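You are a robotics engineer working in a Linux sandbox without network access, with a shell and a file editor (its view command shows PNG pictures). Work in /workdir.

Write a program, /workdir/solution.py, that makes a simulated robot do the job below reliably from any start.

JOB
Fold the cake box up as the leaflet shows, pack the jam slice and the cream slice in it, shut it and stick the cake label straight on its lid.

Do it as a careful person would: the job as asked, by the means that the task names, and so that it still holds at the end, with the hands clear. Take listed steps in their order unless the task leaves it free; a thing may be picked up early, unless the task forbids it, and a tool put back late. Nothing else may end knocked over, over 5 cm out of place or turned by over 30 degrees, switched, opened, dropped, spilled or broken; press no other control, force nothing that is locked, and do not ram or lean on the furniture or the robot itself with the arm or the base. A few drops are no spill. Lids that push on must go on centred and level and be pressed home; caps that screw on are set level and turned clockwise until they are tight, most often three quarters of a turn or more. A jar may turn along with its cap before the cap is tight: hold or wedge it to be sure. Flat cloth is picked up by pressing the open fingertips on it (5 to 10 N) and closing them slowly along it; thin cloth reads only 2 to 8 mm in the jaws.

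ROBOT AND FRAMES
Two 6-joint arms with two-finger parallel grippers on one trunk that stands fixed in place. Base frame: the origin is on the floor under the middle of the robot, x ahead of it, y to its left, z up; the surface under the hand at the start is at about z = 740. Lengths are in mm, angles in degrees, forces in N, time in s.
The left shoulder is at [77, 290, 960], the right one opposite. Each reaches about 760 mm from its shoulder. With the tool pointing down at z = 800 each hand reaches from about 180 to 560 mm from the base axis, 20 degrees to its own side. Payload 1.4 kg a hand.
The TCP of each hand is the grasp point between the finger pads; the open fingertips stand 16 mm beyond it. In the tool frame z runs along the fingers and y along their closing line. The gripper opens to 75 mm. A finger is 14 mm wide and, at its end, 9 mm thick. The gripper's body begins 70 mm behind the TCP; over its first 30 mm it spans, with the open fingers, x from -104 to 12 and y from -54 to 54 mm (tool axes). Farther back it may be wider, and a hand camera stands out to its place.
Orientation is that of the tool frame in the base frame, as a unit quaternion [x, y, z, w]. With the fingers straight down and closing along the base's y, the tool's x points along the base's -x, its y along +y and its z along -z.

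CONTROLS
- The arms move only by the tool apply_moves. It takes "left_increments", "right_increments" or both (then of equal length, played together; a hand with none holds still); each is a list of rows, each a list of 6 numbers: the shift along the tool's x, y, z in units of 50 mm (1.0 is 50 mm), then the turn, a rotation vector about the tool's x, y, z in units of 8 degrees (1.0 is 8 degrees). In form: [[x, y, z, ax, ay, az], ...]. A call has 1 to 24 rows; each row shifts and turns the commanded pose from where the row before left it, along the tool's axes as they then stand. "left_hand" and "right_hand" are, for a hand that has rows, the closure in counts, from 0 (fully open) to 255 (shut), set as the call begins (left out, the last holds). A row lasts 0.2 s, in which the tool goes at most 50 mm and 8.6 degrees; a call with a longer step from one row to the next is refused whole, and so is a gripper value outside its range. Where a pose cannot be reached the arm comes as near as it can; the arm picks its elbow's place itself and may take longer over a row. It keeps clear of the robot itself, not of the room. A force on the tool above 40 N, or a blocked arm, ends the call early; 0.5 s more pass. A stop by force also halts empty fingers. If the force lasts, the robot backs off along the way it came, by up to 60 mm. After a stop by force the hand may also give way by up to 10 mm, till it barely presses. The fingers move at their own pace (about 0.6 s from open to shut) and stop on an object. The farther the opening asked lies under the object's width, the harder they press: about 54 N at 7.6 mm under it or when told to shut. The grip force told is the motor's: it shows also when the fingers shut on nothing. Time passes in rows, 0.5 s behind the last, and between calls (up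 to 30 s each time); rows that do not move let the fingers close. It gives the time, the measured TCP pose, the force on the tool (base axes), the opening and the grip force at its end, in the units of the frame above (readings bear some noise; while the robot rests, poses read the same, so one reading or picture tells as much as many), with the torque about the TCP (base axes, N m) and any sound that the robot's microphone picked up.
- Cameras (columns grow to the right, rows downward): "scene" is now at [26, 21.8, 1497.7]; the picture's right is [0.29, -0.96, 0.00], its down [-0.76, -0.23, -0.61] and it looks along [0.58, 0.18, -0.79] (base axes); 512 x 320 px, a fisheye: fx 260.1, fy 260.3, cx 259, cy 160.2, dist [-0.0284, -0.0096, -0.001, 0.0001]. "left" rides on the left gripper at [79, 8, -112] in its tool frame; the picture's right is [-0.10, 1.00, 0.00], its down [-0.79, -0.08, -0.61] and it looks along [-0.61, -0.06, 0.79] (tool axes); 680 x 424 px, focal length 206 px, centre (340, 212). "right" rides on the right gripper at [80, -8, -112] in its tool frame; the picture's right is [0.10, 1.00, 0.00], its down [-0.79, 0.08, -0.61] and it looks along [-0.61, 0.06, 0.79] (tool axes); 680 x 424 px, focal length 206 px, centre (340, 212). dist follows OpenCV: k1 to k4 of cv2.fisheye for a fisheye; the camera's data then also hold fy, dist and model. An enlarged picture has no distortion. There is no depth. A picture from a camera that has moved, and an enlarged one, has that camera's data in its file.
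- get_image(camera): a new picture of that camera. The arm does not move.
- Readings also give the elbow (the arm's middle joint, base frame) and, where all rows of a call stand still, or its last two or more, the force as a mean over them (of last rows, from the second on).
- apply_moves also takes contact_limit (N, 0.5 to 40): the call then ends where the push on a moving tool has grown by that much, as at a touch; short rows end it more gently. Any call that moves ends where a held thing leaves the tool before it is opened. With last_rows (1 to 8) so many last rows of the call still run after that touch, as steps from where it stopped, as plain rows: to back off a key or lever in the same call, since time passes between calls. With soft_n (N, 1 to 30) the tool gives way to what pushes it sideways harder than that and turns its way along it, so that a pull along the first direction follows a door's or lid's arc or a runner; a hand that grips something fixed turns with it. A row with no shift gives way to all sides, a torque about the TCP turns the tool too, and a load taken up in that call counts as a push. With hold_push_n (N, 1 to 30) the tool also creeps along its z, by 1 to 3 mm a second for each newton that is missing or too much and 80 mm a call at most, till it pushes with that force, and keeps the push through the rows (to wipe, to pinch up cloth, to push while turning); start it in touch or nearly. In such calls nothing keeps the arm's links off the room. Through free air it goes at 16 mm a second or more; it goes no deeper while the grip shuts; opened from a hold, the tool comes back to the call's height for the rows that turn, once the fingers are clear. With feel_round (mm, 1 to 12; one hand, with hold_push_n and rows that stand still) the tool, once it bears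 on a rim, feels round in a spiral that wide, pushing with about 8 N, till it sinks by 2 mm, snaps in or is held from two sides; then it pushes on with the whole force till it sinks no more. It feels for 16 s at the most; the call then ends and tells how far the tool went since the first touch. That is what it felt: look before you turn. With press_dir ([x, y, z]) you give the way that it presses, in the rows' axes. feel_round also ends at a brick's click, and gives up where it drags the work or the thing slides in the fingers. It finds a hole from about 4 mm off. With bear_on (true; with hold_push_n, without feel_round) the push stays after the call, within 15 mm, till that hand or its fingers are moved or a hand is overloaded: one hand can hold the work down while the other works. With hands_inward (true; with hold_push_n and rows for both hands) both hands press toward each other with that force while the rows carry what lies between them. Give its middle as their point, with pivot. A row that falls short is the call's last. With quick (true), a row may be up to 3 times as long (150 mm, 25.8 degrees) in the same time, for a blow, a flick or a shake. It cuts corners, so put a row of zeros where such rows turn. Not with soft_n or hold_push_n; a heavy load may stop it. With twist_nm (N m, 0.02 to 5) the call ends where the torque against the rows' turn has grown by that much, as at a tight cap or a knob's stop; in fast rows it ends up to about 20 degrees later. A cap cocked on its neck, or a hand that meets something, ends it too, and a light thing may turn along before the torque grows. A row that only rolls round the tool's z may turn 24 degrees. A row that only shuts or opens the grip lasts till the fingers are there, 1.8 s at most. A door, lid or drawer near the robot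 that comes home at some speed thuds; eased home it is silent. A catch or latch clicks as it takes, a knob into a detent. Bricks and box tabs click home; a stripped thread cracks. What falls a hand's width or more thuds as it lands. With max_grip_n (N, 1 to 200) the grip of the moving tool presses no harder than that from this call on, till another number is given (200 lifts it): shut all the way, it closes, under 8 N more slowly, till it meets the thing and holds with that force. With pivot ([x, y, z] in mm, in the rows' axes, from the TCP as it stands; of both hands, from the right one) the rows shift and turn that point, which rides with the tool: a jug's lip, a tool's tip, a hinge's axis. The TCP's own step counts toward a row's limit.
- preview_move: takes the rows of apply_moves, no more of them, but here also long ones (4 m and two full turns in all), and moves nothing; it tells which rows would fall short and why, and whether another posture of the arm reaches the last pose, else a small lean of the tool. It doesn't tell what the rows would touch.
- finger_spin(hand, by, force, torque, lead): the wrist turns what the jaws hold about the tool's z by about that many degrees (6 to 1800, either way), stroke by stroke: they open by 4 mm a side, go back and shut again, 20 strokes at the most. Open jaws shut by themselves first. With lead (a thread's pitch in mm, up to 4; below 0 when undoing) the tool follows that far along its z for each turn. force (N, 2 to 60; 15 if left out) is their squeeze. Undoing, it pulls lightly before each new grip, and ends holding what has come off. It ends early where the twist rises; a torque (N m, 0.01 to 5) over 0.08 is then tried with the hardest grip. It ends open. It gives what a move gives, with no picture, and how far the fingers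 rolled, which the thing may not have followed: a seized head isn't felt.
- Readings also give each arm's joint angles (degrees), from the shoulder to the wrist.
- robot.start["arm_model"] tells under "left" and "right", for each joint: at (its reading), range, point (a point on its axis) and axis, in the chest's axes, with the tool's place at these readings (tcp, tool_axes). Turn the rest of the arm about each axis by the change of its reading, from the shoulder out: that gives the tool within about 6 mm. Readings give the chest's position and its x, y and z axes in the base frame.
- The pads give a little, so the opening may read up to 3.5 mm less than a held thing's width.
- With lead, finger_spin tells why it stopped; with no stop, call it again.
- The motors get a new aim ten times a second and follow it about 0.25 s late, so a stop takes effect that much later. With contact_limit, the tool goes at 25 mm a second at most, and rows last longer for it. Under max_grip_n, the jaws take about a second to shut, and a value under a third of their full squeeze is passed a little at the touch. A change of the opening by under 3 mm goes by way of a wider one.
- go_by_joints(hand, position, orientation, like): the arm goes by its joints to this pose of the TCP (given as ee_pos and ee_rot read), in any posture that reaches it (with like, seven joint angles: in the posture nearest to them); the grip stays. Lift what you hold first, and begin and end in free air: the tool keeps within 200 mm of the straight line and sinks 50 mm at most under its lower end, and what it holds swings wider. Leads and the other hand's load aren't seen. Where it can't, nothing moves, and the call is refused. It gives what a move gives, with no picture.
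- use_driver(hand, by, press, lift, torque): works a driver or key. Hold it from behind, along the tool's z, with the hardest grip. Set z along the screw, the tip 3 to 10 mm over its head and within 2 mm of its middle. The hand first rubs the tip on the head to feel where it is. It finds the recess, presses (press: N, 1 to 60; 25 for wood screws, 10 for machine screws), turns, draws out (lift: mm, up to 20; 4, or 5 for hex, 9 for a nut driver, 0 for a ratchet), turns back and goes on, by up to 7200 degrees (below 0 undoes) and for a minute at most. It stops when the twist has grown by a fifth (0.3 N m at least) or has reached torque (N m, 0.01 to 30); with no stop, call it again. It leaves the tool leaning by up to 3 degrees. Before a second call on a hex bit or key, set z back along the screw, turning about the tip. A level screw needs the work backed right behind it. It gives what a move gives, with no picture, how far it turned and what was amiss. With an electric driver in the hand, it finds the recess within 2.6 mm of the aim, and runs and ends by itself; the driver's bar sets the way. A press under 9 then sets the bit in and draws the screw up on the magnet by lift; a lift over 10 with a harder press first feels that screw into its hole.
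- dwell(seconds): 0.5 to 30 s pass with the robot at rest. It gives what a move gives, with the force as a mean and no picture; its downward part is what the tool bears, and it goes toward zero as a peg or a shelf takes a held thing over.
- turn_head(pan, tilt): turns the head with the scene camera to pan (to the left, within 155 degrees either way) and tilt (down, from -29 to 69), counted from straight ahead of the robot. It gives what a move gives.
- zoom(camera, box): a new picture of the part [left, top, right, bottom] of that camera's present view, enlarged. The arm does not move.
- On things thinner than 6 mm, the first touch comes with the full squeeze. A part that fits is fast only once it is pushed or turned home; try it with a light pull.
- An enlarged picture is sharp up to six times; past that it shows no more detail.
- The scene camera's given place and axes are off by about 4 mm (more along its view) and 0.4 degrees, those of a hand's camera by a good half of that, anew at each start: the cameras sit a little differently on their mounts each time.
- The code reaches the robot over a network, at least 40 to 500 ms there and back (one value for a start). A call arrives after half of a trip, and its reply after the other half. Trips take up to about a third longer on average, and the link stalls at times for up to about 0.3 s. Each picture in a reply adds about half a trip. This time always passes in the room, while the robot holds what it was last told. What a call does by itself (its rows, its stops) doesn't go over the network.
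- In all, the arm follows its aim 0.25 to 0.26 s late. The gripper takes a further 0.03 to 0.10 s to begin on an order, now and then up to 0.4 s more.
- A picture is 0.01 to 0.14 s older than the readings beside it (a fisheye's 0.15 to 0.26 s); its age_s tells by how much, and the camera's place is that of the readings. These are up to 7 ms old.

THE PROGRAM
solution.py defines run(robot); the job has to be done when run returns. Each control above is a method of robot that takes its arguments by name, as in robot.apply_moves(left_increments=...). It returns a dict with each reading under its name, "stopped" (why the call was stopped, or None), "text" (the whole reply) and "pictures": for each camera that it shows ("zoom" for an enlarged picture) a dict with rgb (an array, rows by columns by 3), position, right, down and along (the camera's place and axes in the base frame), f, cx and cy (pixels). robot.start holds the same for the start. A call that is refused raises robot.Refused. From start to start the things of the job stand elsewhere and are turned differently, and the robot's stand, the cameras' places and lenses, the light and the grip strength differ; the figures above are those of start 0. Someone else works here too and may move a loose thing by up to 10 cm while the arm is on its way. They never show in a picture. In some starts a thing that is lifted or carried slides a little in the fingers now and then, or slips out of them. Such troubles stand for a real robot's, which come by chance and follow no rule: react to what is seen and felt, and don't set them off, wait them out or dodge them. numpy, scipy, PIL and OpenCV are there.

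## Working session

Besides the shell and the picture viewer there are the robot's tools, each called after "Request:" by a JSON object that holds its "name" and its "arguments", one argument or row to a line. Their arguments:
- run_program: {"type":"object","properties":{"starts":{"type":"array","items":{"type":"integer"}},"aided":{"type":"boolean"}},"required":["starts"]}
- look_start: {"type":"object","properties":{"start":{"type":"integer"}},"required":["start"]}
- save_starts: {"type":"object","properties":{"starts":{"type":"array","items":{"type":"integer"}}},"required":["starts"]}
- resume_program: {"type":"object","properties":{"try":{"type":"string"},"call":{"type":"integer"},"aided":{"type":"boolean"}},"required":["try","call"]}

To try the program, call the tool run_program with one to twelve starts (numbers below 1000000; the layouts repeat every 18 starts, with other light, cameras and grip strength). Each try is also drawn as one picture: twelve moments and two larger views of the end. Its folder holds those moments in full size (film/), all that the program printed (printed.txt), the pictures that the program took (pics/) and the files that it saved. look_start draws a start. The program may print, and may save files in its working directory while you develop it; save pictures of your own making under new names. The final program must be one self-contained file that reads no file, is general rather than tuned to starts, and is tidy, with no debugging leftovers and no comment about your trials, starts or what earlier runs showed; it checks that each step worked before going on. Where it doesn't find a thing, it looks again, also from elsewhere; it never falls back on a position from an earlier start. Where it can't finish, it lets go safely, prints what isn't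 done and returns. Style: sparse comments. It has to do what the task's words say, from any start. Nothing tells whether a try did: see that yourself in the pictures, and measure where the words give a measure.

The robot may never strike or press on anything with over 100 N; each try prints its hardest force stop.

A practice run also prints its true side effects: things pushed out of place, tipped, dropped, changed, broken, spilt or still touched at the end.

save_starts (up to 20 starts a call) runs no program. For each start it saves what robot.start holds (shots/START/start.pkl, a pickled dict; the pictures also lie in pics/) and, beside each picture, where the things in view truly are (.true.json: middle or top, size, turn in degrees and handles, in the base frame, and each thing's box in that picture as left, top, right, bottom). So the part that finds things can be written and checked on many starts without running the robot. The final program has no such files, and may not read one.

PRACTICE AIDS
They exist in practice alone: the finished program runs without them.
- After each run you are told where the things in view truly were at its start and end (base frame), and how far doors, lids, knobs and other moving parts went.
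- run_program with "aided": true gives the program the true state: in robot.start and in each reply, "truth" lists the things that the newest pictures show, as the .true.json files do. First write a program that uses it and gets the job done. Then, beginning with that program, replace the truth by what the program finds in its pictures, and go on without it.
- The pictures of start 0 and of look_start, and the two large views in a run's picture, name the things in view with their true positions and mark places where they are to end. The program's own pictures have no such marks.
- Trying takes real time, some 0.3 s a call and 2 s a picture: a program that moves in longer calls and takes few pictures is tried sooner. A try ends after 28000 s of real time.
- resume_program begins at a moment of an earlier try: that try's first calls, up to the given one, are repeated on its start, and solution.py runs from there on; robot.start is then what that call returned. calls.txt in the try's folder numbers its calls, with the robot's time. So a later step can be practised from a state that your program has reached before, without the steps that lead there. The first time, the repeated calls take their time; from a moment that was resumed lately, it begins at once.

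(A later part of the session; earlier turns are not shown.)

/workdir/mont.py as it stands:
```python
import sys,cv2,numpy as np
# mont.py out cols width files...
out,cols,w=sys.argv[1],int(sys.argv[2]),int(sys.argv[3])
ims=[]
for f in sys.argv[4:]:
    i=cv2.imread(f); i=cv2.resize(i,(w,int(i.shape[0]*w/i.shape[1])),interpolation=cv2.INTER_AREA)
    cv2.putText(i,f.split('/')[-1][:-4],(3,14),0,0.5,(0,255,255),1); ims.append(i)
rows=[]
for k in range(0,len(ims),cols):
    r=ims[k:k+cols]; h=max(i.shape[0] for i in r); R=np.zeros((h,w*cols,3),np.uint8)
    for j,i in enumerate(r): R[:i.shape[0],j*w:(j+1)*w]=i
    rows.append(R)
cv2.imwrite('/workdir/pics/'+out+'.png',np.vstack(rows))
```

```bash
cd /workdir && cat dev/fake.py dev/geo2.py dev/vis0.py dev/cal.py dev/x0.py dev/e18.py dev/e20.py; cat runs/037_start3/printed.txt | cut -c1-260; ls runs/037_start3 runs/037_start3/*
```

```text
"""dry run of solution.py: python3 dev/fake.py RUN CALL"""
import sys,glob,os,builtins
src=open('/workdir/solution.py').read(); geo=open('/workdir/dev/geo2.py').read()
import pickle
run=sys.argv[1]; call=int(sys.argv[2])
hist=pickle.load(open(glob.glob(f'/workdir/runs/{run}*/hist.pkl')[0],'rb')); H=[h for h in hist if h[0]<=call]
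truth={}
for h in H:
    for t in h[4].get('truth',[]): truth[t['name']]=t
last=[h[4] for h in H if 'left_ee_pos' in h[4]][-1]
os.makedirs('/tmp/fake',exist_ok=True); os.chdir('/tmp/fake')
say=print; exec(src); exec(geo)
if len(sys.argv)<4: print=lambda *a,**k:None
class Fake:
    class Refused(Exception): pass
    def __init__(s):
        s.cmd=dict(H[-1][3]); s.q={h:joints(last,h) for h in HANDS}; s.gap={h:last[h+'_finger_gap'] for h in HANDS}; s.n=call; s.start=s.rep()
    def rep(s):
        r=dict(text='',stopped=None,truth=list(truth.values()),clock=0,pictures={})
        for h in HANDS:
            p,R=s.cmd[h]; r.update({h+'_ee_pos':p,h+'_ee_rot':Rot.from_matrix(R).as_quat(),h+'_joint angles':np.insert(s.q[h],2,0),h+'_finger_gap':s.gap[h],h+'_gripper_force':0,h+'_force':[0,0,0],h+'_moment':[0,0,0]})
        return r
    def apply_moves(s,**kw):
        s.n+=1; W={}
        for h in HANDS:
            if h+'_hand' in kw: s.gap[h]=75*(1-kw[h+'_hand']/255)
        N=max(len(kw.get(h+'_increments',[])) for h in HANDS)
        for i in range(N):
            for h in HANDS:
                if h+'_increments' in kw:
                    r=V(*kw[h+'_increments'][i]); p,R=s.cmd[h]; s.cmd[h]=(p+R@r[:3]*50,R@expm(r[3:]*8))
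                    if norm(r[:3])>1.001 or norm(r[3:])>1.075: W['step']=(0,i)
                    s.q[h],e=ik(h,*s.cmd[h],s.q[h]); m=np.minimum(s.q[h]-QLO,QHI-s.q[h])
                    if e>.5 or m.min()<2: W[h+' reach']=min(W.get(h+' reach',(9,)),(round(m.min()-e,1),i,list(np.round(s.q[h]).astype(int).tolist())))
            S={h:spheres(h,s.q[h],s.gap[h]) for h in HANDS}; d=clear(*S.values())
            if d[0]<6: W['arms']=min(W.get('arms',(99,)),(round(d[0]),i,*d[1:]))
            for h in HANDS:
                d=deck(S[h])
                if d[0]<12: W[h+' deck']=min(W.get(h+' deck',(99,)),(round(d[0]),i,d[1]))
        s.warn(W); return s.rep()
    def physical(s,aim,T,kw):
        W={}; cur={h:aim[h][:2] for h in HANDS}; q=dict(s.q); gap={h:75*(1-kw[h+'_hand']/255) if h+'_hand' in kw else s.gap[h] for h in HANDS}
        for k in range(max(len(t) for t in T.values())):
            nx={h:T[h][min(k,len(T[h])-1)][:2] if h in T else cur[h] for h in HANDS}
            n=int(max(norm(nx[h][0]-cur[h][0])/25+norm(logm(nx[h][1]@cur[h][1].T))/12 for h in HANDS))+1
            for f in np.arange(1,n+1)/n:
                S={}
                for h in HANDS:
                    q[h],e=ik(h,cur[h][0]*(1-f)+nx[h][0]*f,expm(logm(nx[h][1]@cur[h][1].T)*f)@cur[h][1],q[h]); S[h]=a=spheres(h,q[h],gap[h])
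                    if e>.5: W['P '+h+' reach']=(round(e),k)
                    m=len(WR)+len(BODY); z=a[:m,2]-a[:m,3]-742
                    if z.min()<4: W['P '+h+' table']=min(W.get('P '+h+' table',(99,)),(round(z.min()),k,part(z.argmin())))
                    d=deck(a)
                    if d[0]<4: W['P '+h+' deck']=min(W.get('P '+h+' deck',(99,)),(round(d[0]),k,d[1]))
                    l=truth['cake label']; Bf=rot(Z,l['yaw']); c=np.abs((a[:,:3]-V(*l['centre'][:2],777)-Bf@V(0,49,0))@Bf)-(60,59,38); d=np.linalg.norm(np.maximum(c,0),axis=1)-a[:,3]
                    if d.min()<6: W['P '+h+' feeder']=min(W.get('P '+h+' feeder',(99,)),(round(d.min()),k,part(d.argmin())))
                d=clear(*S.values())
                if d[0]<6: W['P arms']=min(W.get('P arms',(99,)),(round(d[0]),k,*d[1:]))
            cur=nx
        s.warn(W)
    def warn(s,W):
        if W:
            f=sys._getframe(); ls=[]
            while f:
                if f.f_code.co_filename=='<string>': ls.append(f'{f.f_code.co_name}:{f.f_lineno-NL}')
                f=f.f_back
            say(s.n,[l for l in ls[::-1] if l.split(':')[0] not in('path','move','call','apply_moves','warn','physical')],W)
    def get_image(s,camera): s.n+=1; r=s.rep(); r['pictures']={camera:dict(rgb=np.zeros((424,680,3),np.uint8),position=X,right=X,down=Y,along=Z,f=200,cx=340,cy=212)}; return r
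    def zoom(s,**k): return s.get_image('zoom')
    def __getattr__(s,n):
        def f(**k): s.n+=1; return s.rep()
        return f
NL=src[:src.index('def run(')].count('\n')
Bot.settle=lambda *a,**k:None
Bot.save=lambda s:None
run_=globals()['run']; run_(Fake()); say('dry run done')
def links(h,q):
    m=V(1,1 if h=='left' else -1,1); pts=JP*m; ax=JA*(m if h=='left' else -m); R=np.eye(3); F=[]
    for j in range(6):
        Q=expm(ax[j]*(q[j]-Q0[j])); o=pts[j].copy()
        pts[j:]=(pts[j:]-o)@Q.T+o; ax[j:]=ax[j:]@Q.T; R=Q@R
        F.append((o,R*m))
    return F[2:]
WR=[(0,0,0,0,40),(0,60,0,30,38),(0,120,0,50,36),(0,180,5,55,37),(0,245,0,60,35),(1,1,-35,-13,30),(1,1,20,0,30),(1,63,1,-50,39),(1,68,-5,-76,34),(1,74,0,-81,31),(2,-31,-10,-6,27),(2,-45,-3,-16,31),(2,20,8,5,43)]
BODY=[(x,y,z,5) for x in np.linspace(-101,8,8) for y in np.linspace(-48,48,7) for z in(-76,-98) if abs(y)<(45 if x<-90 else 99)]+[(-44,0,-115,32),(-44,0,-135,32)]+[(79+a,b,-112+c,8) for a in(-10,10) for b in(-12,12) for c in(-12,8)]+[(52,0,-122,9),(25,0,-115,9)]
FING=[(x,y,z,3) for z in np.linspace(13,-68,10) for x in np.linspace(4.5,-4.5-.8*(13-z),5) for y in(3,5+.06*(13-z))]
def spheres(h,q,gap):
    F=links(h,q); p,R=fk(h,q)[:2]; W=np.array([[*(F[l][0]+F[l][1]@V(x,y,z)),r] for l,x,y,z,r in WR])
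    f=np.array(FING); T=np.vstack([BODY,f+(0,gap/2,0,0),(f+(0,gap/2,0,0))*(1,-1,1,1)])
    return np.vstack([W,np.c_[p+T[:,:3]@R.T,T[:,3]]])
def clear(a,b):
    d=np.linalg.norm(a[:,None,:3]-b[None,:,:3],axis=-1)-a[:,3][:,None]-b[:,3]; i,j=np.unravel_index(d.argmin(),d.shape); return d[i,j],part(i),part(j)
def part(i): return 'arm%d'%WR[i][0] if i<len(WR) else 'cam' if len(WR)+len(BODY)-10<=i<len(WR)+len(BODY) else 'body' if i<len(WR)+len(BODY) else 'fing'
def deck(a):
    d=np.hypot(np.maximum(a[:,0]-166,0),np.maximum(a[:,2]-866,0))-a[:,3]; return d.min(),part(d.argmin())

TABLE=740.0
def outline():
    arc=[(51.3+22*np.cos(a),212.1+22*np.sin(a)) for a in np.radians(np.arange(0,91,15))]
    notch=[(10.5*np.sin(a),-98+10.5*np.cos(a)) for a in np.radians(np.arange(0,91,22.5))]
    ear=[(83.5,97),(100,95.5),(125.2,81),(125.2,53),(121,48.6)]
    side=[(125,46.9),(138,46.9),(138,44.2),(193.3,41.2),(193.3,9),(195.2,8.5)]
    half=notch+[(83.5,-98)]+[(u,-v) for u,v in ear+side]+(ear+side)[::-1]+[(83.5,98),(77.5,98),(77.5,100.5),(84,101.6),(90.7,104.1),(100.7,111.6),(110.7,123.1),(121.4,138.3),(121.4,167.8),(77.5,182.6),(77.5,187.5),(73.3,187.5)]+arc
    return np.array(half+[(-u,v) for u,v in half[::-1][:-1]])
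def samples(poly,step=5):
    P=[];N=[]
    for a,b in zip(poly,np.roll(poly,-1,0)):
        L=np.linalg.norm(b-a)
        if L<5: continue
        d=(b-a)/L; n=max(1,int(L/step))
        for t in (np.arange(n)+.5)/n: P.append(a+(b-a)*t); N.append((d[1],-d[0]))
    P,N=np.array(P),np.array(N)
    return np.c_[P,np.full(len(P),1.5)],np.c_[N,np.zeros(len(N))]
OUT_P,OUT_N=samples(outline())
def campose(c): return V(*c['position']),np.column_stack([c['right'],c['down'],c['along']])
def withpose(c,p,R): return dict(c,position=p,right=R[:,0],down=R[:,1],along=R[:,2])
def sample(img,uv):
    uv=(uv-.5).astype(np.float32)
    return cv2.remap(img,uv[...,0],uv[...,1],cv2.INTER_LINEAR,borderMode=cv2.BORDER_REPLICATE)
def pink_edges(c,P,N,reach,mask=None):
    """offset (px) of the card's edge along each projected normal"""
    img=c['rgb'].astype(np.float32); H,W=img.shape[:2]
    uv=proj(c,P); t=proj(c,P+np.cross(Z,N))-uv; n=np.c_[t[:,1],-t[:,0]]; n/=np.linalg.norm(n,axis=1)[:,None]
    n*=np.sign(((proj(c,P+N)-uv)*n).sum(1))[:,None]
    s=np.arange(-reach-4,reach+4.01,.5); G=uv[:,None]+n[:,None]*s[None,:,None]
    rgb=sample(img,G); D=rgb[...,0]-rgb[...,1]; S=rgb.sum(-1)+30; C=D/S
    g=(D[:,:-4]-D[:,4:])[:,6:-6]; ci,co=C[:,:-16],C[:,16:]
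    g=g/S[:,:-16]*((ci>.06)&(ci<.2)&(co<.045))
    k=g.argmax(1); i=np.arange(len(k)); kk=np.clip(k,1,g.shape[1]-2)
    a,b,d=g[i,kk-1],g[i,kk],g[i,kk+1]
    off=s[8:-8][k]+np.clip(.25*(a-d)/np.minimum(a-2*b+d,-1e-6),-.5,.5)
    E=uv+n*off[:,None]
    ok=(g[i,k]>.02)&(E>5).all(1)&(E<(W-5,H-5)).all(1)&((P-c['position'])@c['along']>20)
    if mask is not None: ok&=sample(mask,E[None])[0]<.5
    return E,n,ok
def fit_camera(c,O,B,mask=None,reaches=(30,16,8,4,3)):
    p,R=campose(c); P=O+OUT_P@B.T; N=OUT_N@B.T
    for reach in reaches:
        E,n,ok=pink_edges(withpose(c,p,R),P,N,reach,mask)
        for it in range(6):
            f=lambda x:((proj(withpose(c,p+x[:3],Rot.from_rotvec(x[3:]/200).as_matrix()@R),P[ok])-E[ok])*n[ok]).sum(1)
            r=f(np.zeros(6)); J=np.array([(f(e*.01)-r)/.01 for e in np.eye(6)]).T
            w=1/(1+(r/(reach/6 if it>1 else reach/2))**2)
            x=-np.linalg.solve(J.T@(J*w[:,None])+.01*np.eye(6),J.T@(w*r))
            p=p+x[:3]; R=Rot.from_rotvec(x[3:]/200).as_matrix()@R
    good=np.abs(r)<1
    return p,R,good.sum(),ok.sum(),np.sqrt(np.mean(r[good]**2)),(E[ok],r,ok)
from scipy.optimize import least_squares
def own_mask(c):
    dark=(c['rgb'].astype(int).sum(-1)<170).astype(np.uint8); dark[:170]=0; dark[:,:165]=0; dark[:,515:]=0
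    return cv2.dilate(dark,np.ones((7,7),np.uint8)).astype(np.float32)
def true_cam(b,h,c):
    tp,tR=b.read(h); a,A=b.pose(h); p0,R0=campose(c); m=b.mem.get('mount',{}).get(h,np.zeros(6))
    return withpose(c,a+A@(tR.T@(p0-tp)+m[:3]),A@expm(m[3:])@tR.T@R0)
def bundle(shots,O,B):
    def res(x):
        out=[x[:2]/15,x[2:3]/3]; D=rot(Z,x[2])
        for k,h in enumerate(HANDS):
            off,m=x[3+12*k:9+12*k],x[9+12*k:15+12*k]
            out+=[off/V(1,1,1.2,2,2,3),m[:3]/1.5,m[3:]/.2]
            for hh,q,cp,cR,p,R in shots:
                if hh!=h: continue
                a,A=fk(h,q+off)[:2]; p=O+V(x[0],x[1],0)+D@(p-O); E=D@R@(A@expm(m[3:])@cR).T
                out+=[(p-E@A@(cp+m[:3])-a)/1.,logm(E)/.3]
        return np.concatenate(out)
    r=least_squares(res,np.zeros(27),loss='soft_l1',f_scale=2); return r.x,r.fun
def calibrate(b,O,B):
    shots=[]; C=O+B@V(0,30,0)
    for h,s in(('right',-1),('left',1)):
        for dx,dy,z,yaw,side,back in((-70,70,870,0,0,0),(-30,110,850,70,0,0),(-40,40,840,-35,30,0),(0,60,840,20,10,20),(-50,100,830,100,25,5)):
            R=rot(X,-s*side)@rot(Y,-back)@rot(Z,-s*yaw)@DOWN; p=V(max(C[0]+dx,290),C[1]+s*dy,z)
            for _ in range(12):
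                if ik(h,p,R)[1]<.1 and ik(h,p,R)[0][3]<80: break
                p+=unit(V(77,s*290,z)-p)*15
            b.move(**{h:(p,R)},step=48,turn=8.5,hold=1); c=b.pic(h)
            cp,cR,good,n,rms,_=fit_camera(true_cam(b,h,c),O,B,own_mask(c))
            tp,tR=b.read(h); p0,R0=campose(c); print(h,good,n,round(rms,2))
            if good>60: shots.append((h,ik(h,tp,tR,b.q(h))[0],tR.T@(p0-tp),tR.T@R0,cp,cR))
        b.move(**{h:(V(250,s*330,960),DOWN)},step=48,turn=8.5)
    x,r=bundle(shots,O,B); np.set_printoptions(precision=2); print(x[:3],'\n',x[3:15],'\n',x[15:],'rms',np.sqrt((r**2).mean())); np.set_printoptions(precision=1)
    b.off={'left':x[3:9],'right':x[15:21]}; b.mem.update(mount={'left':x[9:15],'right':x[21:27]},O=O+V(x[0],x[1],0),B=rot(Z,x[2])@B); pickle.dump(shots,open('shots.pkl','wb'))
def where(b):
    t=b.truth()['cake box']; O=V(*t['centre'][:2],740); B=rot(Z,t['yaw']); b.mem.update(O=O,B=B)
    return O,B,lambda u,v,z:O+B@V(u,v,z)
def begin(robot):
    b=Bot(robot); b.off={'right':V(.6,-.26,.63,-1.18,.66,-4.12),'left':V(-.04,.63,-.64,1.76,.43,.26)}
    b.call('turn_head',pan=0,tilt=62)
    b.move(left=(V(250,330,960),DOWN),right=(V(250,-330,960),DOWN)); b.c=b.pic('scene')
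    return b
def crack(b,h,name,E,out,cam,N,F,rolls,span=66,tilt=1.6,turn=7,beta=0):
    """E edge point, out outward direction (box coords)"""
    O,B,W=where(b); out=B@V(*out,0); ax=cross(out,Z); R0=rot(out,beta)@frame(-Z,B@V(*cam,0)); s=np.sign(R0[:,1]@out)
    R=rot(ax,-tilt)@R0; P=W(*E,0)+out*(75-span-37.5)
    print('---',name,N,F,turn,beta)
    b.move(**{h:tip(P+Z*40,R)},**{h+'_hand':0}); b.move(**{h:tip(P+Z*5,R)}); b.settle(h)
    b.path(**{h:[tip(P,R,F=-Z*3),tip(P,R,F=-Z*N)]},step=10,hold=1); b.show('press',[h])
    b.grip(h,0,5,max_grip_n=F); b.show('grip',[h]); g=b.last[h+'_finger_gap']; I=(0,-s*g/2,16); A=b.at(h,I); a0=0
    for a1 in rolls:
        b.path(**{h:[tip(A,rot(ax,a)@R,I,-Z*N) for a in np.linspace(a0,a1,int(np.ceil((a1-a0)/turn))+1)[1:]]},step=49,turn=8.5); a0=a1
        print('   roll',a1,'gap',b.last[h+'_finger_gap'],b.last[h+'_gripper_force'],'angle',b.truth().get(name,{}).get('now'))
        if b.last[h+'_finger_gap']<g-15: break
    R2=rot(ax,a0)@R; I=(0,-s*37.5,16); A=b.at(h,(0,-s*b.last[h+'_finger_gap']/2,16))
    b.move(**{h:tip(A,R2,I),h+'_hand':0},hold=2); b.path(**{h:[tip(A+Z*20-R2[:,2]*40,R2,I),tip(A+Z*90,R0,I)]}); print('   rest',b.truth().get(name,{}).get('now'))
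def run(robot):
    b=Bot(robot); b.call('turn_head',pan=0,tilt=62)
    b.move(left=(V(250,330,960),DOWN),right=(V(250,-330,960),DOWN),step=48); b.pic('scene')
    O,B,W=where(b); calibrate(b,O,B); print(b.mem['O']); b.pic('scene'); b.angles()
def run(robot):
    b=Bot(robot); O,B,W=where(b); U,Vv=B[:,0],B[:,1]; h='right'
    Rh=rot(Vv,-30)@frame(-Z,-U); hold(b,'left',W(-30,0,4),Rh,25,70); print(boxat(b))
    for name,R,I,gap in(('pad',rot(Vv,2)@frame(-Z,-Vv),(0,-37.5,16),75),('back',rot(Vv,-3)@frame(-Z,-Vv),(0,28,16),40),('back0',rot(Vv,-3)@frame(-Z,-Vv),(0,8,16),0)):
        for P in(5,8,12):
            O,B,W=where(b); U=B[:,0]; E=W(195.2,0,0)
            b.move(right=tip(E+U*8+Z*25,R,I),right_hand=int(255*(1-gap/75)),step=48,turn=8.5); b.move(right=tip(E+U*8+Z*5,R,I)); b.settle(h)
            b.path(right=[tip(E+U*8,R,I,-Z*5),tip(E,R,I,-Z*5-U*3),tip(E,R,I,-Z*5-U*P)],step=8,hold=1); b.show('%s %d'%(name,P),[h],I)
            for z in(4,9,14):
                b.move(right=tip(E+Z*z-U*z*z/100,R,I,-U*P),step=4); print('    ',z,b.local(b.at(h,I)),ang(b,'row','rwt','riw'))
            b.path(right=[tip(E+Z*14,R,I),tip(E+Z*15+U*15,R,I)],step=20); print('   rest',ang(b,'row','rwt','riw'),boxat(b))
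in [-0.1, -0.1, -0.1] ([407.0, -40.0, 741.0], -89.0, 0) (array([120.1, -66.3,  -0.5]), array([-5.1,  0.6, -3.5])) (array([-123.5,  -65.4,    0.5]), array([ 7.4,  2.3, -4.3]))
6 [2.0, 1.1, -0.0] ([407.0, -41.0, 741.0], -89.0, 0) (array([120.8, -66.8,   1.2]), array([-3.6, -1.5,  2.6])) (array([-123.1,  -65.2,    2.3]), array([7. , 2.6, 1.3]))
12 [9.6, 6.2, -0.1] ([407.0, -42.0, 741.0], -90.0, 0) (array([120.6, -66.9,   7.1]), array([-4.8,  0.9,  1.5])) (array([-122.5,  -64.9,    5.6]), array([7.5, 3.1, 2. ]))
20 [18.8, 13.2, 0.1] ([407.0, -42.0, 741.0], -89.0, 0) (array([119.1, -67.3,  13.8]), array([-5.1,  1. ,  0.7])) (array([-121.1,  -65.5,   10.8]), array([6.7, 1.6, 2.2]))
30 [28.0, 23.7, 0.0] ([407.0, -42.0, 741.0], -89.0, 0) (array([116.8, -67.3,  19.6]), array([-6.6,  3.1,  0.6])) (array([-118.7,  -65.8,   17.9]), array([ 5.4, -1. ,  1.4]))
45 [45.5, 44.3, 0.0] ([407.0, -42.0, 741.0], -89.0, 0) (array([109.3, -67. ,  29.7]), array([-4.7, -1.2, -1.1])) (array([-110.6,  -65.8,   30.3]), array([ 6.6,  1.8, -1.4]))
rel [19.3, 18.8, 0.0] ([406.0, -42.0, 741.0], -89.0, 0) (array([130.9, -64.7,  16.3]), array([-0.5,  1.7, -0.2])) (array([-129.9,  -65.2,   17.3]), array([-2.6, -1.9, -0.8]))
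seat [21.7, 21.4, 0.0] ([407.0, -43.0, 741.0], -89.0, 0) (array([120.6, -67. ,  10.6]), array([-4.3,  1.7, -0. ])) (array([-118.5,  -64.7,   12.3]), array([ 7.5,  5.4, -0.6]))
45 [39.6, 36.0, 0.0] ([407.0, -43.0, 741.0], -89.0, 0) (array([113.8, -66.3,  21.8]), array([-4. , -0.4,  0.1])) (array([-113. ,  -64.6,   21.9]), array([ 3.5, -1.1,  0.2]))
65 [96.2, 83.2, 0.0] ([410.0, -45.0, 741.0], -90.0, 0) (array([ 82.8, -63.6,  31.4]), array([ 0.2, -2.3,  1.3])) (array([-82.8, -59.4,  32.4]), array([ 1.1, -2.4,  1.5]))
85 [116.8, 114.3, 0.0] ([411.0, -42.0, 741.0], -90.0, 0) (array([ 57.5, -61.6,  40.9]), array([ 1. , -3.1,  1.9])) (array([-55.3, -56.4,  45.9]), array([ 2.3, -0.2,  1.2]))
105 [118.6, 61.6, 0.0] ([413.0, -36.0, 741.0], -92.0, 0) (array([ 45.7, -61.4,  42.4]), array([ 0.5,  1.4, -0.9])) (array([-41.6, -58.5,  45.9]), array([-1.1, -1.5, -0.5]))
125 [133.5, 61.4, 0.0] ([412.0, -36.0, 741.0], -92.0, 0) (array([ 41.8, -63.4,  33.8]), array([ 0.8,  2.5, -2.5])) (array([-41.9, -63.3,  33.4]), array([ 0.2,  1.8, -1.6]))
145 [154.4, 61.4, 0.0] ([412.0, -36.0, 741.0], -92.0, 0) (array([ 47.1, -67. ,  15. ]), array([ 0.6, -1.9, -1.5])) (array([-50.9, -70.8,  11. ]), array([ 3.5,  7.5, -1.4]))
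165 [172.0, 61.4, 0.0] ([412.0, -36.0, 741.0], -92.0, 0) (array([ 47.9, -67. ,   7.9]), array([ 1.7, -1.3, -9.1])) (array([-52.1, -70.8,   7.4]), array([  2.2,   6.5, -11.7]))
rest [91.5, 54.7, 0.0] ([410.0, -33.0, 741.0], -94.0, 0) (array([106.3, -68.9, 115.1]), array([-2.7,  4.7,  3.3])) (array([-108.4,  -69. ,  117.6]), array([8.5, 9. , 3.5]))
runs/037_start3/calls.txt
runs/037_start3/film.png
runs/037_start3/hist.pkl
runs/037_start3/printed.txt
runs/037_start3/solution.py
runs/037_start3/state.pkl

runs/037_start3:
calls.txt
film
film.png
hist.pkl
pics
printed.txt
solution.py
state.pkl

runs/037_start3/film:
00_37s.png
01_40s.png
02_40s.png
03_47s.png
04_47s.png
05_53s.png
06_53s.png
07_58s.png
08_58s.png
09_65s.png
10_65s.png
11_69s.png

runs/037_start3/pics:
034_scene.json
034_scene.png
059_right.json
059_right.png
```

View /workdir/start0/pics/000_scene.png

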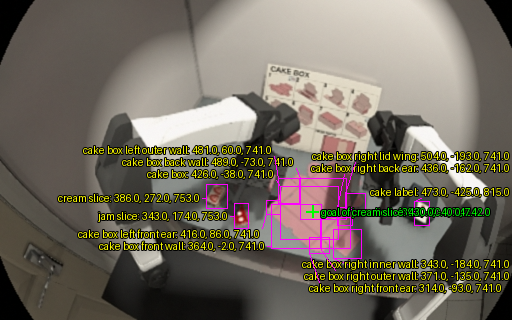

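```bash
cd /workdir && ls -la pics runs/003_start4/pics runs/004_start8/pics | head -70; cat shots/3/pics/*scene.true.json | head -120
```

```text
pics:
total 10716
drwxr-xr-x 2 agent agent    4096 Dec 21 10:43 .
drwxr-xr-x 8 agent agent    4096 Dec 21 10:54 ..
-rw-r--r-- 1 agent agent 4172459 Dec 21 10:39 all_scene.png
-rw-r--r-- 1 agent agent 3998023 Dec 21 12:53 m.png
-rw-r--r-- 1 agent agent  922623 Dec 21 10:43 rect.png
-rw-r--r-- 1 agent agent 1863416 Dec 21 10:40 z.png

runs/003_start4/pics:
total 2888
drwxr-xr-x 2 agent agent   4096 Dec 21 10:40 .
drwxr-xr-x 4 agent agent   4096 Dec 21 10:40 ..
-rw-r--r-- 1 agent agent    196 Jan  1  1970 000_left.json
-rw-r--r-- 1 agent agent 349588 Jan  1  1970 000_left.png
-rw-r--r-- 1 agent agent    195 Jan  1  1970 000_right.json
-rw-r--r-- 1 agent agent 337815 Jan  1  1970 000_right.png
-rw-r--r-- 1 agent agent    271 Jan  1  1970 000_scene.json
-rw-r--r-- 1 agent agent 200780 Jan  1  1970 000_scene.png
-rw-r--r-- 1 agent agent    269 Jan  1  1970 003_scene.json
-rw-r--r-- 1 agent agent 207987 Jan  1  1970 003_scene.png
-rw-r--r-- 1 agent agent    191 Jan  1  1970 004_zoom.json
-rw-r--r-- 1 agent agent 309449 Jan  1  1970 004_zoom.png
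-rw-r--r-- 1 agent agent    193 Jan  1  1970 005_zoom.json
-rw-r--r-- 1 agent agent 316340 Jan  1  1970 005_zoom.png
-rw-r--r-- 1 agent agent    192 Jan  1  1970 006_zoom.json
-rw-r--r-- 1 agent agent 277931 Jan  1  1970 006_zoom.png
-rw-r--r-- 1 agent agent    193 Jan  1  1970 007_zoom.json
-rw-r--r-- 1 agent agent 303796 Jan  1  1970 007_zoom.png
-rw-r--r-- 1 agent agent    192 Jan  1  1970 008_zoom.json
-rw-r--r-- 1 agent agent 268959 Jan  1  1970 008_zoom.png
-rw-r--r-- 1 agent agent    191 Jan  1  1970 009_zoom.json
-rw-r--r-- 1 agent agent 312235 Jan  1  1970 009_zoom.png

runs/004_start8/pics:
total 4764
drwxr-xr-x 2 agent agent   4096 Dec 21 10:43 .
drwxr-xr-x 4 agent agent   4096 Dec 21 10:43 ..
-rw-r--r-- 1 agent agent    196 Jan  1  1970 000_left.json
-rw-r--r-- 1 agent agent 348809 Jan  1  1970 000_left.png
-rw-r--r-- 1 agent agent    196 Jan  1  1970 000_right.json
-rw-r--r-- 1 agent agent 343170 Jan  1  1970 000_right.png
-rw-r--r-- 1 agent agent    267 Jan  1  1970 000_scene.json
-rw-r--r-- 1 agent agent 220202 Jan  1  1970 000_scene.png
-rw-r--r-- 1 agent agent    272 Jan  1  1970 007_scene.json
-rw-r--r-- 1 agent agent 213019 Jan  1  1970 007_scene.png
-rw-r--r-- 1 agent agent    195 Jan  1  1970 008_zoom.json
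-rw-r--r-- 1 agent agent 303401 Jan  1  1970 008_zoom.png
-rw-r--r-- 1 agent agent    194 Jan  1  1970 009_zoom.json
-rw-r--r-- 1 agent agent 290730 Jan  1  1970 009_zoom.png
-rw-r--r-- 1 agent agent    195 Jan  1  1970 010_zoom.json
-rw-r--r-- 1 agent agent 275500 Jan  1  1970 010_zoom.png
-rw-r--r-- 1 agent agent    196 Jan  1  1970 011_zoom.json
-rw-r--r-- 1 agent agent 273864 Jan  1  1970 011_zoom.png
-rw-r--r-- 1 agent agent    197 Jan  1  1970 012_zoom.json
-rw-r--r-- 1 agent agent 274154 Jan  1  1970 012_zoom.png
-rw-r--r-- 1 agent agent    196 Jan  1  1970 013_zoom.json
-rw-r--r-- 1 agent agent 343695 Jan  1  1970 013_zoom.png
-rw-r--r-- 1 agent agent    195 Jan  1  1970 014_zoom.json
-rw-r--r-- 1 agent agent 309045 Jan  1  1970 014_zoom.png
-rw-r--r-- 1 agent agent    199 Jan  1  1970 017_left.json
-rw-r--r-- 1 agent agent 358091 Jan  1  1970 017_left.png
-rw-r--r-- 1 agent agent    200 Jan  1  1970 018_zoom.json
-rw-r--r-- 1 agent agent 332037 Jan  1  1970 018_zoom.png
-rw-r--r-- 1 agent agent    194 Jan  1  1970 019_right.json
-rw-r--r-- 1 agent agent 350102 Jan  1  1970 019_right.png
-rw-r--r-- 1 agent agent    266 Jan  1  1970 020_scene.json
-rw-r--r-- 1 agent agent 211802 Jan  1  1970 020_scene.png
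-rw-r--r-- 1 agent agent    190 Jan  1  1970 021_zoom.json
-rw-r--r-- 1 agent agent 323962 Jan  1  1970 021_zoom.png
{"time_s": 0.0, "things": [{"name": "cake box", "centre": [407.0, -41.0, 741.0], "size": [171.0, 92.0, 2.0], "yaw": -89.0, "tilt": 0, "foot_top_z": [740.0, 742.0], "box": [177, 156, 235, 203]}, {"name": "jam slice", "centre": [354.0, 199.0, 753.0], "size": [70.0, 42.0, 27.0], "yaw": -63.0, "tilt": 0, "foot_top_z": [740.0, 767.0], "box": [130, 209, 156, 231]}, {"name": "cake box inside", "top": [411.0, -41.0, 742.0], "size": [132.0, 66.0], "yaw": -89.0}, {"name": "cream slice", "centre": [621.0, 228.0, 753.0], "size": [70.0, 42.0, 27.0], "yaw": -139.0, "tilt": 0, "foot_top_z": [740.0, 767.0]}, {"name": "cake label", "centre": [468.0, -371.0, 815.0], "size": [48.0, 70.0, 0.0], "yaw": -108.0, "tilt": 0, "foot_top_z": [815.0, 816.0], "box": [276, 103, 294, 121]}, {"name": "cake box right front ear", "centre": [339.0, -145.0, 741.0], "handles": [[343.0, -159.0, 741.0]], "moves": "turns", "axis": [-1.0, -0.02, 0.0], "pivot": [336.0, -125.0, 741.0], "now": -0.0, "shut_open": [90.0, 0.0], "box": [235, 174, 251, 191]}, {"name": "cake box left front ear", "centre": [335.0, 61.0, 741.0], "handles": [[338.0, 75.0, 741.0]], "moves": "turns", "axis": [1.0, 0.02, 0.0], "pivot": [333.0, 41.0, 741.0], "now": -0.0, "shut_open": [90.0, 0.0], "box": [176, 202, 193, 217]}, {"name": "cake box right outer wall", "centre": [409.0, -153.0, 741.0], "moves": "turns", "axis": [-1.0, -0.02, 0.0], "pivot": [408.0, -127.0, 741.0], "now": -0.0, "shut_open": [90.0, 0.0], "box": [223, 149, 250, 178]}, {"name": "cake box right wall top", "centre": [409.0, -181.0, 741.0], "moves": "turns", "axis": [-1.0, -0.02, 0.0], "pivot": [409.0, -179.0, 741.0], "now": -0.0, "shut_open": [90.0, 0.0]}, {"name":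 "cake box front wall", "centre": [335.0, -42.0, 741.0], "moves": "turns", "axis": [-0.02, 1.0, 0.0], "pivot": [361.0, -42.0, 741.0], "now": 0.0, "shut_open": [90.0, 0.0], "box": [187, 177, 242, 216]}, {"name": "cake box right inner wall", "centre": [410.0, -209.0, 741.0], "handles": [[410.0, -227.0, 741.0]], "moves": "turns", "axis": [-1.0, -0.02, 0.0], "pivot": [409.0, -183.0, 741.0], "now": -0.0, "shut_open": [90.0, 0.0], "box": [239, 144, 263, 170]}, {"name": "cake box left outer wall", "centre": [405.0, 71.0, 741.0], "moves": "turns", "axis": [1.0, 0.02, 0.0], "pivot": [406.0, 45.0, 741.0], "now": -0.0, "shut_open": [90.0, 0.0], "box": [163, 178, 186, 210]}, {"name": "cake box left wall top", "centre": [405.0, 99.0, 741.0], "moves": "turns", "axis": [1.0, 0.02, 0.0], "pivot": [405.0, 97.0, 741.0], "now": -0.0, "shut_open": [90.0, 0.0]}, {"name": "cake box left inner wall", "centre": [404.0, 127.0, 741.0], "handles": [[404.0, 145.0, 741.0]], "moves": "turns", "axis": [1.0, 0.02, 0.0], "pivot": [405.0, 102.0, 741.0], "now": -0.0, "shut_open": [90.0, 0.0], "box": [149, 188, 171, 215]}, {"name": "cake box right back ear", "centre": [479.0, -143.0, 741.0], "handles": [[476.0, -157.0, 741.0]], "moves": "turns", "axis": [-1.0, -0.02, 0.0], "pivot": [481.0, -123.0, 741.0], "now": 0.0, "shut_open": [90.0, 0.0], "box": [216, 144, 225, 156]}, {"name": "cake box left back ear", "centre": [475.0, 63.0, 741.0], "handles": [[471.0, 78.0, 741.0]], "moves": "turns", "axis": [1.0, 0.02, 0.0], "pivot": [478.0, 44.0, 741.0], "now": 0.0, "shut_open": [90.0, 0.0]}]}
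```

View /workdir/runs/037_start3/film.png

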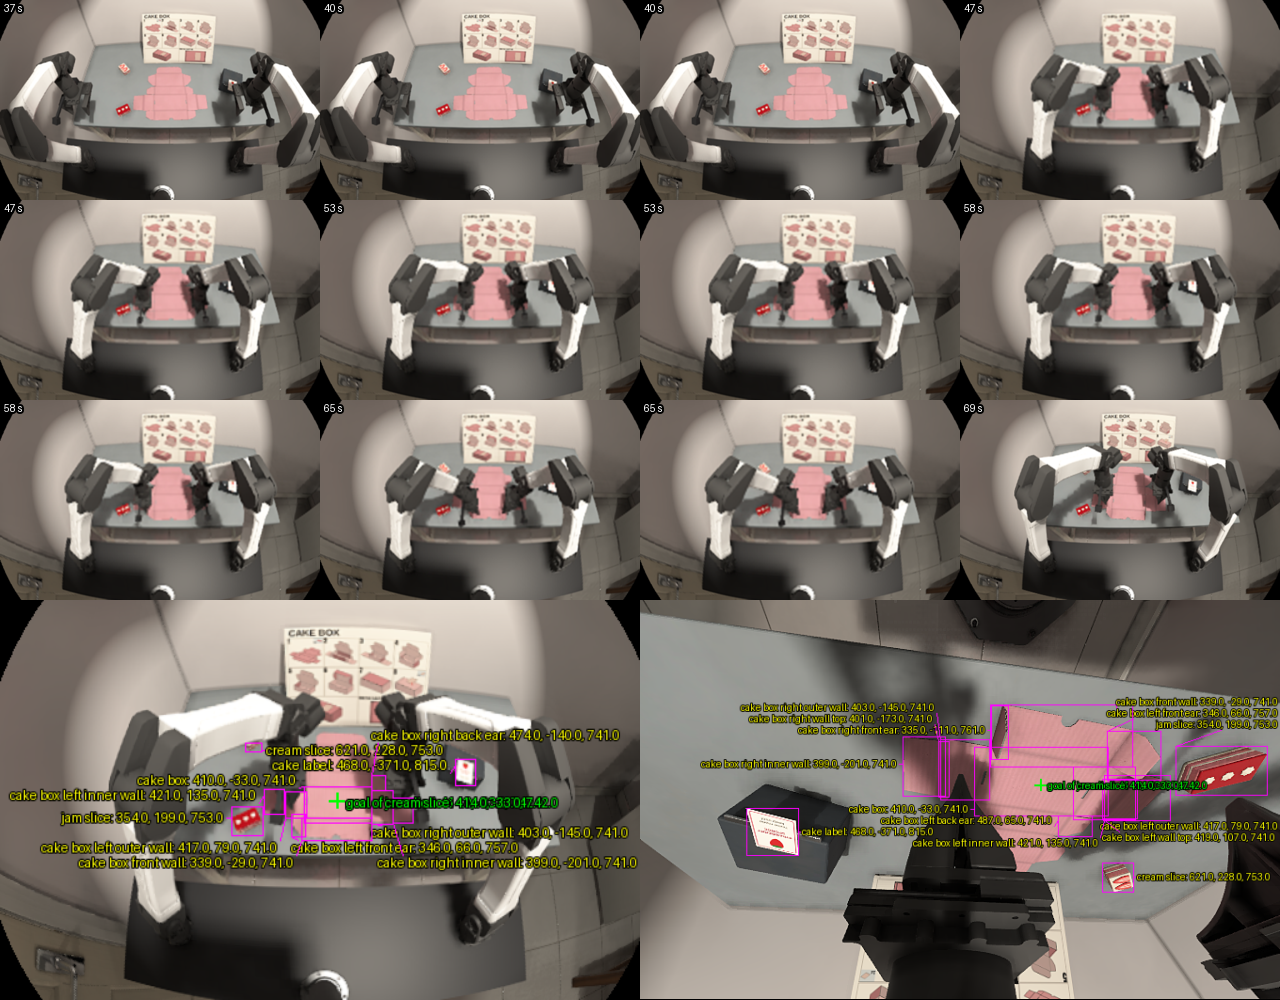

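```bash
cd /workdir && python3 mont.py m 3 560 runs/004_start8/pics/0{08,09,10,11,12,13}_zoom.png
```

```text
(no output)
```

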